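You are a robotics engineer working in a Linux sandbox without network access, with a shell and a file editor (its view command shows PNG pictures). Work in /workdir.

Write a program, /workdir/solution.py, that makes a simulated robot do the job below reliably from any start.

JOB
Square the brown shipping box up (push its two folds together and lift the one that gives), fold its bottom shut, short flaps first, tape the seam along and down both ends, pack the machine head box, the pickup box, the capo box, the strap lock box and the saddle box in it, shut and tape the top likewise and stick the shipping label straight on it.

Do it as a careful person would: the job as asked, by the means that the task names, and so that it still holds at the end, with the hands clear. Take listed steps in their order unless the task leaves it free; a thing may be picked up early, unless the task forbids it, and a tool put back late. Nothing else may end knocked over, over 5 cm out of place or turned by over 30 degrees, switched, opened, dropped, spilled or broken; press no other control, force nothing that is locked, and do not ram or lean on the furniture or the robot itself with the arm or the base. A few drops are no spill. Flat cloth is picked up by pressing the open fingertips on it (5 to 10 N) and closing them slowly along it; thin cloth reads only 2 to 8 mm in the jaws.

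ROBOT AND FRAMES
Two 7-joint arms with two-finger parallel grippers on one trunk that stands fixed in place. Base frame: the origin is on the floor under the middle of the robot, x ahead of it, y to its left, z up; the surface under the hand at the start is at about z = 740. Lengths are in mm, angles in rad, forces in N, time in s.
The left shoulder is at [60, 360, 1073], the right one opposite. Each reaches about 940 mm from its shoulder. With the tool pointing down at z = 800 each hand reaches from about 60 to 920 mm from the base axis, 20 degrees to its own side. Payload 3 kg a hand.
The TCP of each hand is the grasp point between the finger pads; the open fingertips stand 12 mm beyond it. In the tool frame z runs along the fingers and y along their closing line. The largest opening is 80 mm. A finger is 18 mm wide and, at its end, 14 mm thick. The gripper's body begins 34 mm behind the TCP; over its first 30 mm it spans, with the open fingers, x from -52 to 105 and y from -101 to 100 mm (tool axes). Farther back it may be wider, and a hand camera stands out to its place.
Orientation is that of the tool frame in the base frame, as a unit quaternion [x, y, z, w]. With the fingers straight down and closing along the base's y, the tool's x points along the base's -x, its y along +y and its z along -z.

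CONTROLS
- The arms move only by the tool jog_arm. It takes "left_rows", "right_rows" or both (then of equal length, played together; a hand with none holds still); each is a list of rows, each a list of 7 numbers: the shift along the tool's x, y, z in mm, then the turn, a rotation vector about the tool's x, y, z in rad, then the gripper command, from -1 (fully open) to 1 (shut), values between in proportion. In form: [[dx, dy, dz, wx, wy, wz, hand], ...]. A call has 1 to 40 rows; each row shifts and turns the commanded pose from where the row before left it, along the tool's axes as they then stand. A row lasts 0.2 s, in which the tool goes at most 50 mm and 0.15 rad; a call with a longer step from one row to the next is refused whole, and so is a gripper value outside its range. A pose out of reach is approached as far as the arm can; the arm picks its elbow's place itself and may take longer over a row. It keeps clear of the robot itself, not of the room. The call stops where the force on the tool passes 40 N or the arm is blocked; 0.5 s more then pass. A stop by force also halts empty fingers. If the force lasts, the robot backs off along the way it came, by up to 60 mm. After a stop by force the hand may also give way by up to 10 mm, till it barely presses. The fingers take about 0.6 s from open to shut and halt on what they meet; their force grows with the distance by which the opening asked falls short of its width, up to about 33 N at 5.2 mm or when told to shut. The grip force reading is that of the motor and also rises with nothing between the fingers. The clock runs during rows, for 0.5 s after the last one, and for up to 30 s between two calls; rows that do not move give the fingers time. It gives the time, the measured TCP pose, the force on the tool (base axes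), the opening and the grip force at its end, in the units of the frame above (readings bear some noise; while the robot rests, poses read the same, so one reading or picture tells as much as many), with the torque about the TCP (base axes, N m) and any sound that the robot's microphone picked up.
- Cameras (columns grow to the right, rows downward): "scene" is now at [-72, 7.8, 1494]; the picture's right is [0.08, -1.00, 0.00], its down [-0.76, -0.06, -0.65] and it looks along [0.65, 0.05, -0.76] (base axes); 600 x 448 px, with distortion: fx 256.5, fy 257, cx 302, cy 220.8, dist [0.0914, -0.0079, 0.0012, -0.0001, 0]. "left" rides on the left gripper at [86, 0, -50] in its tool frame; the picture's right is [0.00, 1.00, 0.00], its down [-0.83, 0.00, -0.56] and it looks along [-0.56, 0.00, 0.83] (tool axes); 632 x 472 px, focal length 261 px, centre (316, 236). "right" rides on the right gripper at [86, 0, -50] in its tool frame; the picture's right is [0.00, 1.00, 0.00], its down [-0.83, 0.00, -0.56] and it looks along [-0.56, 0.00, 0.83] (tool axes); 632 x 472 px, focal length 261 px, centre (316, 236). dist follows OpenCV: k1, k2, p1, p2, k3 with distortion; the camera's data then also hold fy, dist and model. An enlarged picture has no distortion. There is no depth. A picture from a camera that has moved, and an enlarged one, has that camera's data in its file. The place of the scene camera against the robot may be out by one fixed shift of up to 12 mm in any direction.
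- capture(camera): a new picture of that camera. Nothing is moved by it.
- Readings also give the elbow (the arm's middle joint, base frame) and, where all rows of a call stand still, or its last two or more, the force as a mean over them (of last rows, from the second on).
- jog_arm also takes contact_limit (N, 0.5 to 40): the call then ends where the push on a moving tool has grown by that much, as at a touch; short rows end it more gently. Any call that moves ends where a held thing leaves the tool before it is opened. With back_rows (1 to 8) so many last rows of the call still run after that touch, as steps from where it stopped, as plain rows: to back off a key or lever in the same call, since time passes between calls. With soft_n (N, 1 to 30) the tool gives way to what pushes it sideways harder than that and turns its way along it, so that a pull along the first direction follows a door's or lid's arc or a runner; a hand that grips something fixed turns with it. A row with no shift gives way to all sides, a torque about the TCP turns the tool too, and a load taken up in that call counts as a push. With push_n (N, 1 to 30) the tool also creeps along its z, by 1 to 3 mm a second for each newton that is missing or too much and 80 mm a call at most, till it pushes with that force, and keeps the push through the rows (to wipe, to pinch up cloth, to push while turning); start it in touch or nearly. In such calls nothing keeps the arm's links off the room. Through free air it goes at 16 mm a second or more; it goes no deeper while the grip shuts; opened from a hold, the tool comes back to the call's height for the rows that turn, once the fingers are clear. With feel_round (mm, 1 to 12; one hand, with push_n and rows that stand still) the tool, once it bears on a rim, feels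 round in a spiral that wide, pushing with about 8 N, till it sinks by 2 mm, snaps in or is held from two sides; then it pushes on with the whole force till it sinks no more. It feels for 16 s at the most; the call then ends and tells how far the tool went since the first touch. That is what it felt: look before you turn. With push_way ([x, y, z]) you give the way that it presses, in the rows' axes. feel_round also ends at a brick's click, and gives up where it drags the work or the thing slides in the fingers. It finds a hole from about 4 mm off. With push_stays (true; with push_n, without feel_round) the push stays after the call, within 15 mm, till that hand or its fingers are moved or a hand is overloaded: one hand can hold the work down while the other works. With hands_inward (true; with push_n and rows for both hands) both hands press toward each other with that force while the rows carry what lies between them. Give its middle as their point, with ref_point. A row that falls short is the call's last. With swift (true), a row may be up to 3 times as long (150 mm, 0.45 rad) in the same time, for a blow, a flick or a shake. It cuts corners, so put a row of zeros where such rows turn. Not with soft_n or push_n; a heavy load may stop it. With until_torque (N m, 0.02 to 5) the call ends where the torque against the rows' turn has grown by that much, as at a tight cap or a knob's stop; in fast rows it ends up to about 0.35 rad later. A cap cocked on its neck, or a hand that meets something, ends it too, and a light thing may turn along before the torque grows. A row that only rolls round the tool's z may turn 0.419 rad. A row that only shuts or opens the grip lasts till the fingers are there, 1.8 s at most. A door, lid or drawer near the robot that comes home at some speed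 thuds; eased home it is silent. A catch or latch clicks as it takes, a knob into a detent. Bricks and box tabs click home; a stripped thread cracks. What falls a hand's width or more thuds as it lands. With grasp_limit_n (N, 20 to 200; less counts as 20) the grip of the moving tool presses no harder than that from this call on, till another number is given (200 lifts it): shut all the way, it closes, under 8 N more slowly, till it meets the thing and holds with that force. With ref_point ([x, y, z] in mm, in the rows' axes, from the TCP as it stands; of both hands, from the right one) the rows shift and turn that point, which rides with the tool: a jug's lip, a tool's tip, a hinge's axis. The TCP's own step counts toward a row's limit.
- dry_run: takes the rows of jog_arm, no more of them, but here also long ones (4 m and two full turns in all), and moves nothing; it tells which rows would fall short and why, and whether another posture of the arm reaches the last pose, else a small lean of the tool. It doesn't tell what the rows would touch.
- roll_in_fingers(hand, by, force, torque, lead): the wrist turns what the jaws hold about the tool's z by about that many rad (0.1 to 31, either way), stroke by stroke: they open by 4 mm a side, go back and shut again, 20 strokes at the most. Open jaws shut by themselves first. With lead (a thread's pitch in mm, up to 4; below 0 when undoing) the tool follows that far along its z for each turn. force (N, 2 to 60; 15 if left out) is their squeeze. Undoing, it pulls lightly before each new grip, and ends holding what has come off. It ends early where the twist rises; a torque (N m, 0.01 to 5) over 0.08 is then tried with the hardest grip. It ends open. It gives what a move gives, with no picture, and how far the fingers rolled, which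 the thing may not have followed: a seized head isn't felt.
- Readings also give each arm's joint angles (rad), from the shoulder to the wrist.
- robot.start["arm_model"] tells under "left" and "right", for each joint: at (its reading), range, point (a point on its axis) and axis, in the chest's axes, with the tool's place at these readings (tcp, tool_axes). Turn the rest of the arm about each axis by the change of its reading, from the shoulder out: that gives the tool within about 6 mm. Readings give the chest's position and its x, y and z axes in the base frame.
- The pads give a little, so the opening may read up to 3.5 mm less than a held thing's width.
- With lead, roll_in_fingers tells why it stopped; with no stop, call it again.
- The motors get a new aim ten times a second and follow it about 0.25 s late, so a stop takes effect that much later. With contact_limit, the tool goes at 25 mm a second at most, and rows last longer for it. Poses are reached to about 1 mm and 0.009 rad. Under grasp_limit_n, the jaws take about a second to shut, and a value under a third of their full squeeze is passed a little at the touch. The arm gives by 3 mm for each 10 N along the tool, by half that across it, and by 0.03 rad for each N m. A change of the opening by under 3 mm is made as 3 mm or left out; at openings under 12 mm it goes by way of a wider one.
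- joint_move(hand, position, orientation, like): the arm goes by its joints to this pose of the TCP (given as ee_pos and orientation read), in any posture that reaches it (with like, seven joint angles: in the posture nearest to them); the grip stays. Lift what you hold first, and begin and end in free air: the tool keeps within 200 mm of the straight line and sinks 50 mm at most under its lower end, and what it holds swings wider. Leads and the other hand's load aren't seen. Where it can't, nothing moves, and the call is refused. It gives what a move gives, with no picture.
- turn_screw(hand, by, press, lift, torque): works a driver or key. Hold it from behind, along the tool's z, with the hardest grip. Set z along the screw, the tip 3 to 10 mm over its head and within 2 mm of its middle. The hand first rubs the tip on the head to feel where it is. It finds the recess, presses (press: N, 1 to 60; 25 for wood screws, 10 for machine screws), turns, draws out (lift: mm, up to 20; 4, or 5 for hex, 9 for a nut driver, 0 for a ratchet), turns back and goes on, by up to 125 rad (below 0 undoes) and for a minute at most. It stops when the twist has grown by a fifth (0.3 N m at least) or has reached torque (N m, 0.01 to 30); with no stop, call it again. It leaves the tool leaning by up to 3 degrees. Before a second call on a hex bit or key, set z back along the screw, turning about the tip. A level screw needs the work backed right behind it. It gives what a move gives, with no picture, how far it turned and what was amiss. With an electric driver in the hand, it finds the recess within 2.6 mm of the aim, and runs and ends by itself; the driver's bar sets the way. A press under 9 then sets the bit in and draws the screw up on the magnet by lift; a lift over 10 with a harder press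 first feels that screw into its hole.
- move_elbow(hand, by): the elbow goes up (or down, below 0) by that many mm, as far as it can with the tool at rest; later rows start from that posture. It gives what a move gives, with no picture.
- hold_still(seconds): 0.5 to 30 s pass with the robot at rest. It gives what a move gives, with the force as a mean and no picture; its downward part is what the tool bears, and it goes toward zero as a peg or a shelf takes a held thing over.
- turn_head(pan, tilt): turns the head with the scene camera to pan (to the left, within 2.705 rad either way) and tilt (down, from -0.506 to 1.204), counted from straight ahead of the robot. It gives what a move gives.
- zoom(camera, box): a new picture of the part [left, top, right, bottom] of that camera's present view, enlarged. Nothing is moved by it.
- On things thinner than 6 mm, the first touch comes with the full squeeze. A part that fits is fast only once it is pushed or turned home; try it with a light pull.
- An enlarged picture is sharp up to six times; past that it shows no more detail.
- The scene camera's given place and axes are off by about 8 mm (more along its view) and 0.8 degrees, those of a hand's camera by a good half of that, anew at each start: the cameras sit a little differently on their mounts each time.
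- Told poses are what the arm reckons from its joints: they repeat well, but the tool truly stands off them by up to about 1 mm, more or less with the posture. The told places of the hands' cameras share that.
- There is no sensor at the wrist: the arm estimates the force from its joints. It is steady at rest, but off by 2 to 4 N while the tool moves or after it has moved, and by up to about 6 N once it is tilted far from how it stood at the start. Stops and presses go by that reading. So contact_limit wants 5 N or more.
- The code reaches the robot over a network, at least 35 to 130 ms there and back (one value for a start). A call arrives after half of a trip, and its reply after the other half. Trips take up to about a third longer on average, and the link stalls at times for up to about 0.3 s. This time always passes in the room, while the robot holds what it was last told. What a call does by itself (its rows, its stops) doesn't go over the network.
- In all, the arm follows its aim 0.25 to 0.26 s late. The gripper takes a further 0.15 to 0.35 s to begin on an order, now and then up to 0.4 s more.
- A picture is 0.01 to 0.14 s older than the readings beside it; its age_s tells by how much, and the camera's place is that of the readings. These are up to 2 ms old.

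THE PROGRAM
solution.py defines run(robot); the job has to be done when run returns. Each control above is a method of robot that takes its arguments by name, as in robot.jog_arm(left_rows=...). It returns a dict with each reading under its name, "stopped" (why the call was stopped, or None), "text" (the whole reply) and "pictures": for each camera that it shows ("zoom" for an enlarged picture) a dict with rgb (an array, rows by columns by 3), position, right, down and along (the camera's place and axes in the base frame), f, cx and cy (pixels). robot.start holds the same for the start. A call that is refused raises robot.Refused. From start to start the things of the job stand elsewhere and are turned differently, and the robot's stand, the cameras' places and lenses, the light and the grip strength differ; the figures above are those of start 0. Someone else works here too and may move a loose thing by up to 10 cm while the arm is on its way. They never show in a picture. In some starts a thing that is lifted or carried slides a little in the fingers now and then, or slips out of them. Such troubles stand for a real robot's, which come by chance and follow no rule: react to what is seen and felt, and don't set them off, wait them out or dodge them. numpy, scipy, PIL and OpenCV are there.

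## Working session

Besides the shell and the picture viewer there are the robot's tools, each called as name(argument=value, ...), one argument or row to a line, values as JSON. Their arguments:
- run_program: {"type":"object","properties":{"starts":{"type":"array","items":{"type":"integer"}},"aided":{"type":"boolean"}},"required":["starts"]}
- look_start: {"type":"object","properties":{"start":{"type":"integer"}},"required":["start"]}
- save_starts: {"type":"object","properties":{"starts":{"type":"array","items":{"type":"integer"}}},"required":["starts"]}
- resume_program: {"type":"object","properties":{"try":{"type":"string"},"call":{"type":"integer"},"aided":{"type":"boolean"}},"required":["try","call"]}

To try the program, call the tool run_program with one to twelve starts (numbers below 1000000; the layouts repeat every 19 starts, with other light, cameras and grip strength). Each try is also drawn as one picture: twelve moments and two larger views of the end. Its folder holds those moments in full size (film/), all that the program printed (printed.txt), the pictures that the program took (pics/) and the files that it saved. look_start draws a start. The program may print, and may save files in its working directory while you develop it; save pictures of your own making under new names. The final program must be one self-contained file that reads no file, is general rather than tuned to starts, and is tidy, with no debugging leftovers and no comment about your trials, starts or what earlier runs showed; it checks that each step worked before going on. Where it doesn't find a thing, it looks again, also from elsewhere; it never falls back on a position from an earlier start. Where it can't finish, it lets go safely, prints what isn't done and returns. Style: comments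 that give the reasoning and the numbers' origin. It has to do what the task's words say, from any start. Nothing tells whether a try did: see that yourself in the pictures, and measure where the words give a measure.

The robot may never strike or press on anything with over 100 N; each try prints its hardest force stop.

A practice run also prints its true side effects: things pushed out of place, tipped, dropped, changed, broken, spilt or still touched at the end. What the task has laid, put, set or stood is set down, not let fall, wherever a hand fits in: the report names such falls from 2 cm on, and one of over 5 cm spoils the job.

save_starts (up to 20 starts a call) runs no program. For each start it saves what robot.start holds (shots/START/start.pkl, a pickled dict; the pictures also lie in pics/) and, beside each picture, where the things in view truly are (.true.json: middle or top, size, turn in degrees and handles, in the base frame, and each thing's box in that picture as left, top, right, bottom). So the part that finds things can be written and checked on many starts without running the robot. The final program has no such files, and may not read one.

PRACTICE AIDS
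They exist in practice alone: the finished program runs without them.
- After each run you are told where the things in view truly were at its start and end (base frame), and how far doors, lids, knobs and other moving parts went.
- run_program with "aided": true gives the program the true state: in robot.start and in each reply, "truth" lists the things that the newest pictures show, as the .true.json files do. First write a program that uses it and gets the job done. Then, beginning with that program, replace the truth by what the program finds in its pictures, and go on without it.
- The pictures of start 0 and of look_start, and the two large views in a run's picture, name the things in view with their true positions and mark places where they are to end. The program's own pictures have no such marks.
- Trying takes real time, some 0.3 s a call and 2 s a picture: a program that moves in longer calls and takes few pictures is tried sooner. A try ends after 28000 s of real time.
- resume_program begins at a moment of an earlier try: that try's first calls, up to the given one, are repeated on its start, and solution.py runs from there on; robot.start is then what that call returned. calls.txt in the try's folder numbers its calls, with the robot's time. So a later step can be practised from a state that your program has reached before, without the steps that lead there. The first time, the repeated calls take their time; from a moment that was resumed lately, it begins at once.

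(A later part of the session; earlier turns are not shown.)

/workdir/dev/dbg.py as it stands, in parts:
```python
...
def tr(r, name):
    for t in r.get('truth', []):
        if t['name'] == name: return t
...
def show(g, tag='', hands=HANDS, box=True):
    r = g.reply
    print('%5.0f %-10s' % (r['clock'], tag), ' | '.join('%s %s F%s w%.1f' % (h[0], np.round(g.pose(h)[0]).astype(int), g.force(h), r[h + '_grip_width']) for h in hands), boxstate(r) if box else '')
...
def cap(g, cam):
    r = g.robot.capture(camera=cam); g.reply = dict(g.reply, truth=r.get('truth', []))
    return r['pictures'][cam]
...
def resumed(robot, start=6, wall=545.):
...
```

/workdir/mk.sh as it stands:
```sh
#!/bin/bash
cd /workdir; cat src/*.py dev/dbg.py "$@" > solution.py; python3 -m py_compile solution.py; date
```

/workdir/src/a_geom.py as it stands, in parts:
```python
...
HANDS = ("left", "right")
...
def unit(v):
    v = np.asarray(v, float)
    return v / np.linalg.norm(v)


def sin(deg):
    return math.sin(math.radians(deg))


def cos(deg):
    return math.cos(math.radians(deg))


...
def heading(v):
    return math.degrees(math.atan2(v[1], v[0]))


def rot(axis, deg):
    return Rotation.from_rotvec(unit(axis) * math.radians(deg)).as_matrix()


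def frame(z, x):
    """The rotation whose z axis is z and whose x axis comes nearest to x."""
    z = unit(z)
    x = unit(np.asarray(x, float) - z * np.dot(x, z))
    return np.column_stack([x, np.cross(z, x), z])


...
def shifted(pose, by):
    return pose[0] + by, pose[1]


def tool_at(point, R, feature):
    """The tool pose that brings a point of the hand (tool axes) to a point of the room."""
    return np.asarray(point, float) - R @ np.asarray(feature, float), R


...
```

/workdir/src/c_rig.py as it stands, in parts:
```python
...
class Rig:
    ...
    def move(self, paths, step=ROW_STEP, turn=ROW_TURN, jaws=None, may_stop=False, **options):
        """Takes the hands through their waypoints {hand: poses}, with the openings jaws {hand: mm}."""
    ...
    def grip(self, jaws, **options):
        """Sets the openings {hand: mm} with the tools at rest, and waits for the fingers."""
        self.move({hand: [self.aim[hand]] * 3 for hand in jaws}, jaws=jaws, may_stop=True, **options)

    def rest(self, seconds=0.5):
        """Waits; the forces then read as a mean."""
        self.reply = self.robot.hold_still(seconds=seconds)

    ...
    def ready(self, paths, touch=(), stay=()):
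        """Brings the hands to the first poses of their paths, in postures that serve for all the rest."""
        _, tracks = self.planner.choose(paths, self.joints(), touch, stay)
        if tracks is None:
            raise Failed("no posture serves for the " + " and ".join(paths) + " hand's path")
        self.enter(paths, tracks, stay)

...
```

resume_program(
  try="023_start6",
  call=97,
  aided=true,
)

```text
start 6: the program crashed; ended at 222 s after 30 calls; force stops 1, the hardest at 45 N; side effects: post carton back bottom is still touched; picture: runs/025_start6/film.png
truly, at the start (base frame, mm): brown shipping box middle [535.0, 171.0, 742.0], turned -90.0 degrees; machine head box middle [726.0, 376.0, 759.0], turned -90.0 degrees; brown shipping box inside top [490.0, 171.0, 829.0], turned -90.0 degrees; pickup box middle [411.0, 440.0, 758.0], turned -83.0 degrees; capo box middle [594.0, 447.0, 754.0], turned -87.0 degrees; strap lock box middle [798.0, 248.0, 755.0], turned -62.0 degrees; saddle box middle [821.0, 36.0, 752.0], turned -68.0 degrees; shipping label middle [680.0, -380.0, 815.0], turned -90.0 degrees; brown shipping box back wall middle [535.0, -1.0, 752.0], turned to 178.0 degrees (shut 90.0, open 0.0); red tape gun middle [548.0, -216.0, 769.0], turned 2.0 degrees; brown shipping box back bottom flap middle [441.0, -1.0, 752.0], turned to 0.0 degrees (shut 90.0, open 0.0); brown shipping box back top flap middle [629.0, -1.0, 752.0], turned to 0.0 degrees (shut 90.0, open 0.0); brown shipping box left bottom flap middle [445.0, 200.0, 749.0], turned to 0.0 degrees (shut 90.0, open 0.0); brown shipping box front bottom flap middle [441.0, 171.0, 742.0], turned to 0.0 degrees (shut 90.0, open 0.0); brown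 shipping box left wall middle [535.0, 200.0, 749.0], turned to 2.0 degrees (shut 90.0, open 0.0); brown shipping box front top flap middle [629.0, 171.0, 742.0], turned to 0.0 degrees (shut 90.0, open 0.0)
truly, at the end (base frame, mm): brown shipping box middle [436.0, -15.0, 926.0], turned -19.0 degrees; machine head box middle [726.0, 376.0, 759.0], turned -90.0 degrees; brown shipping box inside top [468.0, 77.0, 940.0], turned -19.0 degrees; pickup box middle [411.0, 440.0, 758.0], turned -83.0 degrees; capo box middle [594.0, 447.0, 754.0], turned -87.0 degrees; strap lock box middle [798.0, 248.0, 755.0], turned -62.0 degrees; saddle box middle [821.0, 36.0, 752.0], turned -68.0 degrees; shipping label middle [680.0, -380.0, 815.0], turned -90.0 degrees; brown shipping box back bottom flap middle [516.0, 169.0, 957.0], turned to -6.2 degrees (shut 90.0, open 0.0); brown shipping box right bottom flap middle [558.0, 59.0, 967.0], turned to 50.7 degrees (shut 90.0, open 0.0); brown shipping box back wall middle [504.0, 137.0, 869.0], turned to 95.2 degrees (shut 90.0, open 0.0); brown shipping box left bottom flap middle [398.0, 108.0, 969.0], turned to 50.7 degrees (shut 90.0, open 0.0); brown shipping box front bottom flap middle [445.0, 12.0, 1016.0], turned to -3.1 degrees (shut 90.0, open 0.0); brown shipping box right wall middle [581.0, 23.0, 898.0], turned to 84.8 degrees (shut 90.0, open 0.0); brown shipping box left wall middle [360.0, 99.0, 898.0], turned to 84.8 degrees (shut 90.0, open 0.0); brown shipping box back top flap middle [494.0, 106.0, 781.0], turned to 2.3 degrees (shut 90.0, open 0.0)
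truly, parts that move: brown shipping box back wall turns from 90 (shut) to 0 (open) degrees: 178 at the start, 88.9 to 178 on the way, 95.2 at the end; brown shipping box back bottom flap turns from 90 (shut) to 0 (open) degrees: 0 at the start, -19 to 0 on the way, -6.2 at the end; brown shipping box back top flap turns from 90 (shut) to 0 (open) degrees: 0 at the start, 0 to 2.3 on the way, 2.3 at the end; brown shipping box left bottom flap turns from 90 (shut) to 0 (open) degrees: 0 at the start, 0 to 90 on the way, 50.7 at the end; brown shipping box front bottom flap turns from 90 (shut) to 0 (open) degrees: 0 at the start, -3.1 to 56.7 on the way, -3.1 at the end; brown shipping box left wall turns from 90 (shut) to 0 (open) degrees: 2 at the start, 2 to 91.1 on the way, 84.8 at the end; brown shipping box front top flap turns from 90 (shut) to 0 (open) degrees: 0 at the start, 0 to 0 on the way, 0 at the end; brown shipping box right bottom flap turns from 90 (shut) to 0 (open) degrees: 51 at the start, 50.7 to 89.8 on the way, 50.7 at the end
6 1.  6.1] w79.5 BOX [520.0, -28.0, 877.0] y0.0 t90 lbf:89.6 lw:87.8 rbf:89.3 rw:87.8
  192 gripped    l [536  59 941] F[0.3 0.5 5.7] w79.5 | r [429 -23 982] F[ 0.2  1.7 -2.9] w3.3 BOX [520.0, -25.0, 877.0] y-1.0 t90 lbf:89.8 lw:89.2 rbf:89.6 rw:89.2
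  196 A 20       l [536  59 941] F[1.2 0.  5.8] w79.5 | r [430  -4 980] F[ 1.  -0.2 -1.5] w3.6 BOX [520.0, -24.0, 877.0] y-2.0 t90 fbf:18.1 lbf:89.8 lw:89.9 rbf:89.5 rw:89.9
[ 32. -71.  16.]
  199 A 40       l [536  59 941] F[0.7 0.1 5.7] w79.5 | r [430  12 971] F[ 0.5  1.2 -1.3] w3.3 BOX [520.0, -24.0, 877.0] y-2.0 t90 fbf:38.3 lbf:89.8 lw:89.9 rbf:89.6 rw:89.9
[ 21. -53.   2.]
  202 A 58       l [536  59 941] F[ 0.8 -0.1  5.7] w79.9 | r [431  25 958] F[ 1.6  1.7 -0.5] w3.3 BOX [520.0, -24.0, 877.0] y-2.0 t90 fbf:56.7 lbf:89.8 lw:90 rbf:89.5 rw:90
[ 14. -28.   6.]
  207 A back     l [536  59 941] F[0.4 0.5 5.6] w79.5 | r [382  18 983] F[ 0.8  0.9 -4.7] w25.4 BOX [520.0, -25.0, 877.0] y-1.0 t90 fbf:27.7 lbf:89.9 lw:89.4 rbf:89.7 rw:89.4
  213 H up       l [ 535   60 1092] F[0.  0.9 0.3] w79.9 | r [383  18 983] F[ 1.1  0.1 -4.1] w25.4 BOX [519.0, -25.0, 877.0] y-1.0 t90 fbf:24.8 lbf:85.6 lw:89.3 rbf:82.8 rw:89.3
[519. -25. 928.] [525. 151. 928.]
   NOTE #30 joint_move ['stopped (right hand): the force on the tool passed its limit at 45 N (the readings are from after the stop); the commanded pose is now the measured one']
   posture off by 0.12
Traceback (most recent call last):
  File "solution.py", line 609, in run
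    g.ready(P([B(0, 30)] + [B(a) for a in range(0, 91, 10)]), touch=['carton'])
    ~~~~~~~^^^^^^^^^^^^^^^^^^^^^^^^^^^^^^^^^^^^^^^^^^^^^^^^^^^^^^^^^^^^^^^^^^^^
  File "solution.py", line 574, in ready_why
    try: _ready(g, paths, touch, stay)
         ~~~~~~^^^^^^^^^^^^^^^^^^^^^^^
  File "solution.py", line 461, in ready
    self.enter(paths, tracks, stay)
    ~~~~~~~~~~^^^^^^^^^^^^^^^^^^^^^
  File "solution.py", line 471, in enter
    self.swing(hand, tracks[hand][0], paths[hand][0])
    ~~~~~~~~~~^^^^^^^^^^^^^^^^^^^^^^^^^^^^^^^^^^^^^^^
  File "solution.py", line 445, in swing
    raise Failed(self.reply["stopped"])
<run_path>.Failed: stopped (right hand): the force on the tool passed its limit at 45 N (the readings are from after the stop); the commanded pose is now the measured one
```

```bash
cd /workdir && sed -n 116,128p runs/025_start6/calls.txt
cat > dev/e11.py <<'EOF'
ROLLER = np.array([-188.5, -33, -4])
GUNLOAD = [(-188, -33, -4, 30), (-83, 26, -4, 60), (-140, -10, -4, 35), (50, 0, -4, 20), (95, 0, -4, 20)]
def boxpose(g, top=1013):
    cap(g, 'scene')
    a, b = (np.array(tr(g.reply, 'brown shipping box %s bottom flap' % k)['pivot']) for k in ('front', 'back'))
    M = (a + b) / 2 * [1, 1, 0]; ax = np.array(tr(g.reply, 'brown shipping box front bottom flap')['axis']) * [1, 1, 0]
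    u = unit(ax) * np.sign(ax[0]); v = np.cross(Z, u)
    g.room.things['carton'] = ((M + (740 + top) / 2 * Z, frame(Z, u)), np.array([119, 90, (top - 740) / 2])); print('box', M, heading(u)); return M, u, v
def run(robot):
    g = resumed(robot); M, u, v = boxpose(g)
    def push(o, half, zh, a, r, lam, out=0, cam=1, side=0):
        d = cos(a) * Z - sin(a) * o; n = cos(a) * o + sin(a) * Z
        R = frame(-sin(lam) * o - cos(lam) * Z, cam * (Z * sin(lam) - o * cos(lam)))
        edge = 9 if R[:, 0] @ n < 0 else -9
        return tool_at(M + half * o + zh * Z + r * d + (3.6 + out) * n + side * u, R, [edge, 0, 12])
    P = lambda seq: {h: [s[h] for s in seq] for h in HANDS}
    B = lambda a, out=0: {h: push(o, 86, 927, a, np.interp(a, [0, 90], [62, 50]), 35, out, -1) for h, o in (('left', v), ('right', -v))}
    g.ready(P([B(0, 50)] + [B(a) for a in range(0, 91, 10)]), touch=['carton'])
    g.move(P([B(0, 5)]), jaws={'left': 0, 'right': 0})
    for a in range(5, 96, 5):
        g.move(P([B(a)]), step=5)
        if a in (10, 20, 30, 45, 60, 90, 95): g.rest(); show(g, 'long %d' % a)
    cap(g, 'scene')
    g.move(P([B(a) for a in range(90, 29, -5)] + [B(30, 60)])); g.rest(); M, u, v = boxpose(g, 990); show(g, 'back')
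    H = np.array([456, -237, 769.]); ax = rot(Z, 2) @ X
    grasp = (H + 45 * ax - 4 * Z, frame(-Z, -ax))
    path = [shifted(grasp, 80 * Z), grasp, shifted(grasp, 250 * Z)]
    g.ready({'right': path}, touch=['red tape gun'])
    g.move({'right': path[1:2]}, jaws={'right': 50}); g.grip({'right': 0}); g.move({'right': path[2:]}, step=25); show(g, 'gun', box=False)
    hold = lambda h: (M - 45 * u + (930.6 + 12 + h) * Z, frame(-Z, -u))
    g.ready({'left': [hold(110), hold(0)]}, touch=['carton'])
    g.move({'left': [hold(70)]}, jaws={'left': 80})
    for h in (30, 5, 0, -3, -6): g.move({'left': [hold(h)]}, step=10); g.rest(); show(g, 'hold %d' % h, ['left'])
    boxpose(g)
EOF
./mk.sh dev/e11.py
```

```text
116 200.6 s jog_arm
117 201.7 s hold_still
118 201.7 s capture
119 203.1 s jog_arm
120 204.7 s jog_arm
121 206.1 s jog_arm
122 207.1 s hold_still
123 209.3 s jog_arm
124 212.9 s hold_still
125 212.9 s capture
126 219.2 s joint_move
127 221.6 s joint_move
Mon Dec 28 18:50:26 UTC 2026
```

```bash
cd /workdir; ls; wc -l src/*.py dev/*.py
```

```text
__pycache__
dev
mk.sh
pics
runs
shots
solution.py
src
start0
  110 src/a_geom.py
  246 src/b_arm.py
  116 src/c_rig.py
  105 dev/base.py
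  106 dev/dbg.py
   16 dev/e1.py
   37 dev/e10.py
   34 dev/e11.py
   17 dev/e2.py
   38 dev/e3.py
   45 dev/e4.py
   30 dev/e5.py
   33 dev/e6.py
   20 dev/e7.py
   19 dev/e8.py
   26 dev/e9.py
   37 dev/kin.py
   14 dev/mont.py
   21 dev/ortho.py
    6 dev/pics.py
   23 dev/sq.py
   18 dev/t1.py
   33 dev/x_sq.py
 1150 total
```

```bash
cd /workdir; cat src/a_geom.py src/b_arm.py src/c_rig.py
```

```text
"""Erect a shipping carton, tape it, pack five small boxes in it, close it and label it.

Lengths are in mm and angles in degrees, except joint angles and the robot's rows (rad).
A pose is a pair (position, rotation matrix) in the base frame.
"""
import math

import cv2
import numpy as np
from scipy.optimize import least_squares
from scipy.spatial.transform import Rotation

X, Y, Z = np.eye(3)
HANDS = ("left", "right")


class Failed(Exception):
    """A step did not work out; the text says what was seen or felt."""


# ---------------------------------------------------------------- geometry

def unit(v):
    v = np.asarray(v, float)
    return v / np.linalg.norm(v)


def sin(deg):
    return math.sin(math.radians(deg))


def cos(deg):
    return math.cos(math.radians(deg))


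def wrap(deg, period=360.0):
    return (deg + period / 2) % period - period / 2


def heading(v):
    return math.degrees(math.atan2(v[1], v[0]))


def rot(axis, deg):
    return Rotation.from_rotvec(unit(axis) * math.radians(deg)).as_matrix()


def frame(z, x):
    """The rotation whose z axis is z and whose x axis comes nearest to x."""
    z = unit(z)
    x = unit(np.asarray(x, float) - z * np.dot(x, z))
    return np.column_stack([x, np.cross(z, x), z])


def turn_between(R0, R1):
    """The turn from R0 to R1 as a rotation vector in R0's axes (rad)."""
    return Rotation.from_matrix(R0.T @ R1).as_rotvec()


def compose(a, b):
    return a[0] + a[1] @ b[0], a[1] @ b[1]


def inverse(a):
    return -a[1].T @ a[0], a[1].T


def place(pose, points):
    """Points given in a pose's frame, in the base frame."""
    return np.asarray(points, float) @ pose[1].T + pose[0]


def local(pose, points):
    return (np.asarray(points, float) - pose[0]) @ pose[1]


def shifted(pose, by):
    return pose[0] + by, pose[1]


def tool_at(point, R, feature):
    """The tool pose that brings a point of the hand (tool axes) to a point of the room."""
    return np.asarray(point, float) - R @ np.asarray(feature, float), R


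def between(a, b, share):
    turn = Rotation.from_rotvec(turn_between(a[1], b[1]) * share).as_matrix()
    return a[0] + (b[0] - a[0]) * share, a[1] @ turn


def densify(paths, step, turn):
    """Cuts the legs of equally long paths into pieces of at most step mm and turn rad.

    Returns the poses after each piece, and for each the index of the waypoint it leads to.
    """
    out, legs = {hand: [] for hand in paths}, []
    for k in range(1, len(next(iter(paths.values())))):
        n = max(max(np.linalg.norm(p[k][0] - p[k - 1][0]) / step,
                    np.linalg.norm(turn_between(p[k - 1][1], p[k][1])) / turn) for p in paths.values())
        n = max(1, math.ceil(n - 1e-6))
        legs += [k] * n
        for hand, p in paths.items():
            out[hand] += [between(p[k - 1], p[k], (i + 1) / n) for i in range(n)]
    return out, legs


def steps(a, b, size):
    """Values from a to b, both included, at most size apart."""
    return np.linspace(a, b, max(1, math.ceil(abs(b - a) / size)) + 1)


# ---------------------------------------------------------------- the arms' model and posture planning

# The hand in tool axes. The fingertips are 12 beyond the TCP and 18 wide; the body is a bar of
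# 38 x 200; a block sits on its -x side, and the camera on a stalk on its +x side.
TIP, FINGER_HALF_WIDTH, FINGER_THICK = 12.0, 9.0, 14.0
HAND_BALLS = ([(0, y, z, 25) for y in (-80, -48, -16, 16, 48, 80) for z in (-57, -86)]
              + [(-36, 0, -56, 22), (-36, 0, -76, 22), (93, 0, -64, 21), (58, 0, -79, 12)])
FINGER_BALLS = [(0, y, z, 14) for y in (-47, -20, 20, 47) for z in (0, -22)]
JOINT_MARGIN = 0.12   # rad; nearer to a limit the controller leaves the least-motion rule
ARM_GAP = 15.0        # what the arms are to keep from the room and from each other


class Arm:
    """Kinematics of one arm for many postures at once, and its shape as a set of balls."""

    def __init__(self, model, chest):
        self.at = np.array(model["at"])
        self.low, self.high = np.array(model["range"]).T
        self.points = np.array(model["point"]) + chest
        self.axes = np.array([unit(a) for a in model["axis"]])
        self.tool = (np.array(model["tcp"]) + chest,
                     Rotation.from_matrix(np.array(model["tool_axes"]).T).as_matrix())
        self.cross = np.array([np.cross(np.eye(3), a) for a in self.axes])
        shoulder, upper, elbow, wrist = self.points[[0, 2, 3, 4]]
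        fore = self.axes[4] * np.sign(self.axes[4] @ (wrist - elbow))
        links = [(0, shoulder - 150 * Z, 75), (0, shoulder - 270 * Z, 90),
                 (1, shoulder + 0.45 * (upper - shoulder), 65), (2, shoulder + 0.8 * (upper - shoulder), 65),
                 (3, wrist - 300 * fore, 65), (4, wrist - 215 * fore, 62), (5, wrist, 56),
                 (5, place(self.tool, [0, 0, -232]), 52), (5, place(self.tool, [0, 0, -185]), 50),
                 (6, place(self.tool, [0, 0, -135]), 47)]
        for side in (-1, 1):   # the joints' drums, and the forearm's bridge, taken on both sides
            links += [(1, shoulder + 70 * side * self.axes[1], 66), (2, elbow + 55 * side * self.axes[3], 60),
                      (4, wrist - 125 * fore + 60 * side * self.axes[5], 48),
                      (4, wrist + 62 * side * self.axes[5], 58), (6, place(self.tool, [0, 68 * side, -130]), 26)]
        self.links = sorted(links, key=lambda ball: ball[0])
        self.load = []   # balls (tool axes) round what the hand holds

    def frames(self, Q):
        """Each link's motion from the model's posture, as turns (n, 7, 3, 3) and shifts (n, 7, 3)."""
        angle = (Q - self.at)[..., None, None]
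        own = np.eye(3) + np.sin(angle) * self.cross + (1 - np.cos(angle)) * (self.cross @ self.cross)
        own_shift = self.points - np.einsum("njab,jb->nja", own, self.points)
        turns, shifts = own.copy(), own_shift.copy()
        for j in range(1, 7):
            turns[:, j] = turns[:, j - 1] @ own[:, j]
            shifts[:, j] = shifts[:, j - 1] + np.einsum("nab,nb->na", turns[:, j - 1], own_shift[:, j])
        return turns, shifts

    def pose(self, q):
        turns, shifts = self.frames(np.asarray(q)[None])
        return compose((shifts[0, 6], turns[0, 6]), self.tool)

    def step_to(self, Q, pose, damping=1e-5):
        """One least-motion step of the postures Q towards a pose; also how far off they were."""
        turns, shifts = self.frames(Q)
        p, R = turns[:, 6] @ self.tool[0] + shifts[:, 6], turns[:, 6] @ self.tool[1]
        axes = np.einsum("njab,jb->nja", turns, self.axes)
        points = np.einsum("njab,jb->nja", turns, self.points) + shifts
        Jt = np.concatenate([np.cross(axes, p[:, None] - points) / 1000, axes], axis=2)
        error = np.hstack([(pose[0] - p) / 1000, Rotation.from_matrix(pose[1] @ R.transpose(0, 2, 1)).as_rotvec()])
        dq = (Jt @ np.linalg.solve(Jt.transpose(0, 2, 1) @ Jt + damping * np.eye(6), error[..., None]))[..., 0]
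        dq *= np.minimum(1, 0.5 / (np.abs(dq).max(axis=1, keepdims=True) + 1e-9))
        return Q + dq, np.linalg.norm(error, axis=1)

    def postures(self, pose, near, rng):
        """A spread of postures that reach a pose, those found from the posture near first."""
        Q = np.vstack([near, near + rng.normal(0, 0.5, (30, 7)), rng.uniform(self.low, self.high, (130, 7))])
        for _ in range(45):
            Q, off = self.step_to(np.clip(Q, self.low + JOINT_MARGIN, self.high - JOINT_MARGIN), pose, 1e-3)
        found = []
        for q in Q[off < 2e-3]:
            if all(np.abs(q - other).max() > 0.12 for other in found):
                found.append(q)
        return np.array(found).reshape(-1, 7)

    def follow(self, Q, poses):
        """The postures (n, t, 7) in which the controller would take the tool through the poses.

        Also gives each one's reserve: under 0 it meets a joint's limit or a singular posture.
        """
        track, reserve = [], np.full(len(Q), 9.0)
        for pose in poses:
            before = Q
            for _ in range(3):
                Q, off = self.step_to(Q, pose)
            margin = np.minimum(Q - self.low, self.high - Q).min(axis=1)
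            reserve = np.minimum.reduce([reserve, margin / JOINT_MARGIN - 1, (2e-3 - off) * 2e3,
                                         (0.42 - np.abs(Q - before).max(axis=1)) * 8, (Q[:, 3] - 0.6) * 4])
            track.append(Q)
        return np.stack(track, axis=1), reserve

    def balls(self, Q, fingers=True):
        """Centres (n, k, 3), radii and link numbers of the arm's balls; 7 is the hand, 8 its end."""
        rows = self.links + [(7, place(self.tool, b[:3]), b[3]) for b in HAND_BALLS]
        if fingers:
            rows += [(8, place(self.tool, b[:3]), b[3]) for b in FINGER_BALLS + self.load]
        link = np.array([row[0] for row in rows])
        turns, shifts = self.frames(Q)
        own = np.minimum(link, 6)
        centres = np.einsum("nkab,kb->nka", turns[:, own], np.array([row[1] for row in rows])) + shifts[:, own]
        return centres, np.array([row[2] for row in rows], float), link


def ball_gap(a, ra, b, rb):
    """The least gap between two sets of balls, for each of n moments."""
    square = ((a * a).sum(-1)[:, :, None] + (b * b).sum(-1)[:, None] - 2 * a @ b.transpose(0, 2, 1))
    return (np.sqrt(np.maximum(square, 0)) - ra[:, None] - rb).min(axis=(1, 2))


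class Room:
    """What the arms must keep clear of: the bench's top, the wall at the left, and boxes round things."""

    def __init__(self):
        self.top = 740.0
        self.wall = (np.array([0.0, 520.0, 0.0]), -Y)   # a point and the normal; cautious until it is seen
        self.things = {}                               # name: (pose, half sizes)

    def gaps(self, centres, radii, skip=()):
        gap = np.minimum(centres[..., 2] - self.top, (centres - self.wall[0]) @ self.wall[1])
        for name, (pose, half) in self.things.items():
            if name not in skip:
                out = np.abs(local(pose, centres)) - half
                gap = np.minimum(gap, np.linalg.norm(np.maximum(out, 0), axis=-1) + np.minimum(out.max(-1), 0))
        return gap - radii


class Planner:
    """Picks postures for tool paths, and finds free ways from one posture to another."""

    def __init__(self, start, room):
        chest = np.array(start["chest position"])
        self.arms = {hand: Arm(start["arm_model"][hand], chest) for hand in HANDS}
        self.room = room
        self.rng = np.random.default_rng(0)

    def clearance(self, hand, Q, touch=None):
        """How far the postures Q keep from the room and from the arm's own base and upper arm.

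        With touch (names of things), the hand is at work: its path is laid out by the step
        itself, so the fingers, and the hand against those things, are left out.
        """
        centres, radii, link = self.arms[hand].balls(Q, fingers=touch is None)
        arm, end = (link >= 2) & (link < 7), link >= 7
        gap = self.room.gaps(centres[:, arm], radii[arm]).min(axis=1)
        own = ball_gap(centres[:, link >= 5], radii[link >= 5], centres[:, link <= 1], radii[link <= 1])
        folded = ball_gap(centres[:, end], radii[end], centres[:, (link == 2) | (link == 3)],
                          radii[(link == 2) | (link == 3)])
        # The hand's balls are generous by a few mm and its place is known exactly: it may come nearer.
        near = self.room.gaps(centres[:, end], radii[end], touch or ()).min(axis=1)
        return np.minimum.reduce([gap, own, folded, near + (0 if touch is None else ARM_GAP)])

    def mutual(self, left, right, fingers=True):
        a, ra, _ = self.arms["left"].balls(left, fingers)
        b, rb, _ = self.arms["right"].balls(right, fingers)
        return ball_gap(a, ra, b, rb)

    def guard(self, hand, now, poses):
        """Refuses a move that would take the arm's links into the wall or the bench."""
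        arm = self.arms[hand]
        centres, radii, link = arm.balls(np.vstack([now, arm.follow(now[None], poses)[0][0]]))
        links = (link >= 2) & (link < 7)
        gaps = self.room.gaps(centres[:, links], radii[links], self.room.things).min(axis=1)
        if gaps.min() < min(0, gaps[0] - 2):
            raise Failed(f"the {hand} arm would touch the wall or the bench")

    def tracks(self, hand, poses, now, touch, stay=False):
        """The usable ways to play the poses as (worth, track), best first; with stay, from now alone."""
        arm = self.arms[hand]
        Q = now[None] if stay else arm.postures(poses[0], now, self.rng)
        if not len(Q):
            return []
        tracks, reserve = arm.follow(Q, poses)
        found = []
        for track, spare in zip(tracks, reserve):
            if spare > -0.5:
                spare = min(spare, self.clearance(hand, track, touch).min() / ARM_GAP - 1, 1.5)
                found.append((spare - 0.08 * np.abs(track[0] - now).sum(), spare, track))
        return sorted((f for f in found if f[1] > -0.5), key=lambda f: -f[0])

    def choose(self, paths, now, touch, stay=()):
        """Postures for the hands' paths, played together: (reserve, {hand: track}), or (-9, None)."""
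        dense, _ = densify({hand: [p[0]] + list(p) for hand, p in paths.items()}, 30, 0.12)
        count = len(next(iter(dense.values())))
        most = 60 if len(paths) - len(stay) < 2 else 12
        options = {hand: self.tracks(hand, dense[hand], now[hand], touch, hand in stay)[:most] if hand in paths
                   else [(9, 9, np.tile(now[hand], (count, 1)))] for hand in HANDS}
        best = (-99, -9, None)
        for worth_l, spare_l, left in options["left"]:
            for worth_r, spare_r, right in options["right"]:
                if min(worth_l, worth_r) > best[0]:
                    spare = min(spare_l, spare_r, self.mutual(left, right, False).min() / ARM_GAP - 1)
                    worth = spare + min(worth_l - spare_l, worth_r - spare_r)
                    if spare > -0.5 and worth > best[0]:
                        best = (worth, spare, {"left": left, "right": right})
        return best[1:]

    def way(self, hand, now, goal):
        """Joint waypoints from the present posture to the goal, clear of everything, or None."""
        arm, other = self.arms[hand], now["left" if hand == "right" else "right"]

        def gaps(Q):
            pair = (Q, other[None]) if hand == "left" else (other[None], Q)
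            return np.minimum(self.clearance(hand, Q), self.mutual(*pair))

        ends = np.array([now[hand], goal])
        end_gaps = gaps(ends) - 3

        def free(a, b):
            # Near its ends the way may be as tight as they are; elsewhere it keeps a wide berth.
            Q = np.linspace(a, b, 2 + int(np.abs(b - a).sum() / 0.06))
            need = (end_gaps + 40 * np.abs(Q[:, None] - ends).max(axis=2)).min(axis=1)
            return bool(np.all(gaps(Q) >= np.minimum(need, 2 * ARM_GAP)))

        if free(*ends):
            return [goal]
        trees = [([ends[0]], [-1]), ([ends[1]], [-1])]
        for k in range(2500):   # two trees of free postures grow until they see each other
            (nodes, parents), (far_nodes, far_parents) = trees[k % 2], trees[1 - k % 2]
            aim = ends[0] + (ends[1] - ends[0]) * self.rng.random() + self.rng.normal(0, 0.4 + k / 1500, 7)
            aim = np.clip(aim, arm.low + JOINT_MARGIN, arm.high - JOINT_MARGIN)
            i = int(np.argmin(np.linalg.norm(np.array(nodes) - aim, axis=1)))
            new = nodes[i] + (aim - nodes[i]) * min(1, 0.8 / np.linalg.norm(aim - nodes[i]))
            if not free(nodes[i], new):
                continue
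            nodes.append(new)
            parents.append(i)
            j = int(np.argmin(np.linalg.norm(np.array(far_nodes) - new, axis=1)))
            if free(new, far_nodes[j]):
                halves = [self.branch(nodes, parents, len(nodes) - 1), self.branch(far_nodes, far_parents, j)]
                chain = halves[k % 2][::-1] + halves[1 - k % 2]
                short, i = [], 0
                while i < len(chain) - 1:
                    i = next(j for j in range(len(chain) - 1, i, -1) if j == i + 1 or free(chain[i], chain[j]))
                    short.append(chain[i])
                return short
        return None

    @staticmethod
    def branch(nodes, parents, i):
        chain = []
        while i >= 0:
            chain.append(nodes[i])
            i = parents[i]
        return chain


# ---------------------------------------------------------------- driving the robot

ROW_STEP, ROW_TURN = 45.0, 0.14   # a little under the limits of a row
PARKED = {"left": np.array([0.1, -1.1, 0.0, 2.65, 0.0, 1.55, 0.1]),
          "right": np.array([-0.5, -1.1, 0.0, 2.65, 0.0, 1.55, -0.5])}


class Rig:
    """Moves the hands along poses in the base frame and keeps the latest readings."""

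    def __init__(self, robot):
        self.robot, self.reply = robot, robot.start
        self.room = Room()
        self.planner = Planner(robot.start, self.room)
        # Rows count from the commanded pose, which under load is not the measured one.
        self.aim = {hand: self.pose(hand) for hand in HANDS}
        self.jaws = {hand: self.opening(hand) for hand in HANDS}

    def pose(self, hand):
        return (np.array(self.reply[hand + "_ee_pos"], float),
                Rotation.from_quat(self.reply[hand + "_orientation"]).as_matrix())

    def force(self, hand):
        return np.array(self.reply[hand + "_contact_force"], float)

    def opening(self, hand):
        return float(self.reply[hand + "_grip_width"])

    def joints(self):
        return {hand: np.array(self.reply[hand + "_joint angles"], float) for hand in HANDS}

    def play(self, rows, **options):
        """Plays rows {hand: rows}, 40 to a call; returns why it stopped, or None."""
        for i in range(0, len(next(iter(rows.values()))), 40):
            self.reply = self.robot.jog_arm(**{hand + "_rows": r[i:i + 40] for hand, r in rows.items()}, **options)
            if self.reply["stopped"]:
                break
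        return self.reply["stopped"]

    def move(self, paths, step=ROW_STEP, turn=ROW_TURN, jaws=None, may_stop=False, **options):
        """Takes the hands through their waypoints {hand: poses}, with the openings jaws {hand: mm}."""
        self.jaws.update(jaws or {})
        dense, _ = densify({hand: [self.aim[hand]] + list(p) for hand, p in paths.items()}, step, turn)
        rows = {}
        for hand, poses in dense.items():
            self.planner.guard(hand, self.joints()[hand], poses)
            grip = float(np.clip(1 - self.jaws[hand] / 40, -1, 1))
            rows[hand] = [[*map(float, a[1].T @ (b[0] - a[0])), *map(float, turn_between(a[1], b[1])), grip]
                          for a, b in zip([self.aim[hand]] + poses, poses)]
        stopped = self.play(rows, **options)
        for hand, poses in dense.items():
            off = np.linalg.norm(poses[-1][0] - self.pose(hand)[0])
            askew = np.linalg.norm(turn_between(poses[-1][1], self.pose(hand)[1]))
            if not stopped and (off > 20 or askew > 0.15):   # more than the arm gives under 40 N
                stopped = f"the {hand} hand fell short by {off:.0f} mm and {askew:.2f} rad"
        for hand, poses in dense.items():
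            self.aim[hand] = self.pose(hand) if stopped else poses[-1]
        if stopped and not may_stop:
            raise Failed(stopped)
        return stopped

    def grip(self, jaws, **options):
        """Sets the openings {hand: mm} with the tools at rest, and waits for the fingers."""
        self.move({hand: [self.aim[hand]] * 3 for hand in jaws}, jaws=jaws, may_stop=True, **options)

    def rest(self, seconds=0.5):
        """Waits; the forces then read as a mean."""
        self.reply = self.robot.hold_still(seconds=seconds)

    def swing(self, hand, goal, pose):
        """Goes by the joints, through free air, into the posture goal, which reaches pose."""
        arm = self.planner.arms[hand]
        for _ in range(4):
            way = self.planner.way(hand, self.joints(), goal)
            if way is None:
                break
            chain = [self.joints()[hand]]
            for q in way:   # short legs, so that the robot's own way is the one that was checked
                chain += list(np.linspace(chain[-1], q, 2 + int(np.abs(q - chain[-1])[:6].max() / 1.0))[1:])
            try:
                for q in chain[1:]:
                    p, R = pose if q is chain[-1] else arm.pose(q)
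                    self.reply = self.robot.joint_move(
                        hand=hand, position=p.tolist(), orientation=Rotation.from_matrix(R).as_quat().tolist(),
                        like=q.tolist())
                    self.aim[hand] = self.pose(hand) if self.reply["stopped"] else (p, R)
                    if self.reply["stopped"]:
                        raise Failed(self.reply["stopped"])
                return
            except self.robot.Refused:
                continue
        raise Failed(f"no free way for the {hand} arm")

    def park(self, hand):
        """Folds an idle arm back over its own base, out of the other's way and the head camera's."""
        if np.abs(self.joints()[hand] - PARKED[hand]).max() > 0.25:
            self.swing(hand, PARKED[hand], self.planner.arms[hand].pose(PARKED[hand]))

    def ready(self, paths, touch=(), stay=()):
        """Brings the hands to the first poses of their paths, in postures that serve for all the rest."""
        _, tracks = self.planner.choose(paths, self.joints(), touch, stay)
        if tracks is None:
            raise Failed("no posture serves for the " + " and ".join(paths) + " hand's path")
        self.enter(paths, tracks, stay)

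    def enter(self, paths, tracks, stay=()):
        hands = [hand for hand in paths if hand not in stay]
        if len(hands) == 2:   # the arm whose goal is not in the other's way goes first
            now = self.joints()
            if (self.planner.mutual(tracks["left"][:1], now["right"][None])
                    < self.planner.mutual(now["left"][None], tracks["right"][:1])):
                hands = ["right", "left"]
        for hand in hands:
            self.swing(hand, tracks[hand][0], paths[hand][0])
```

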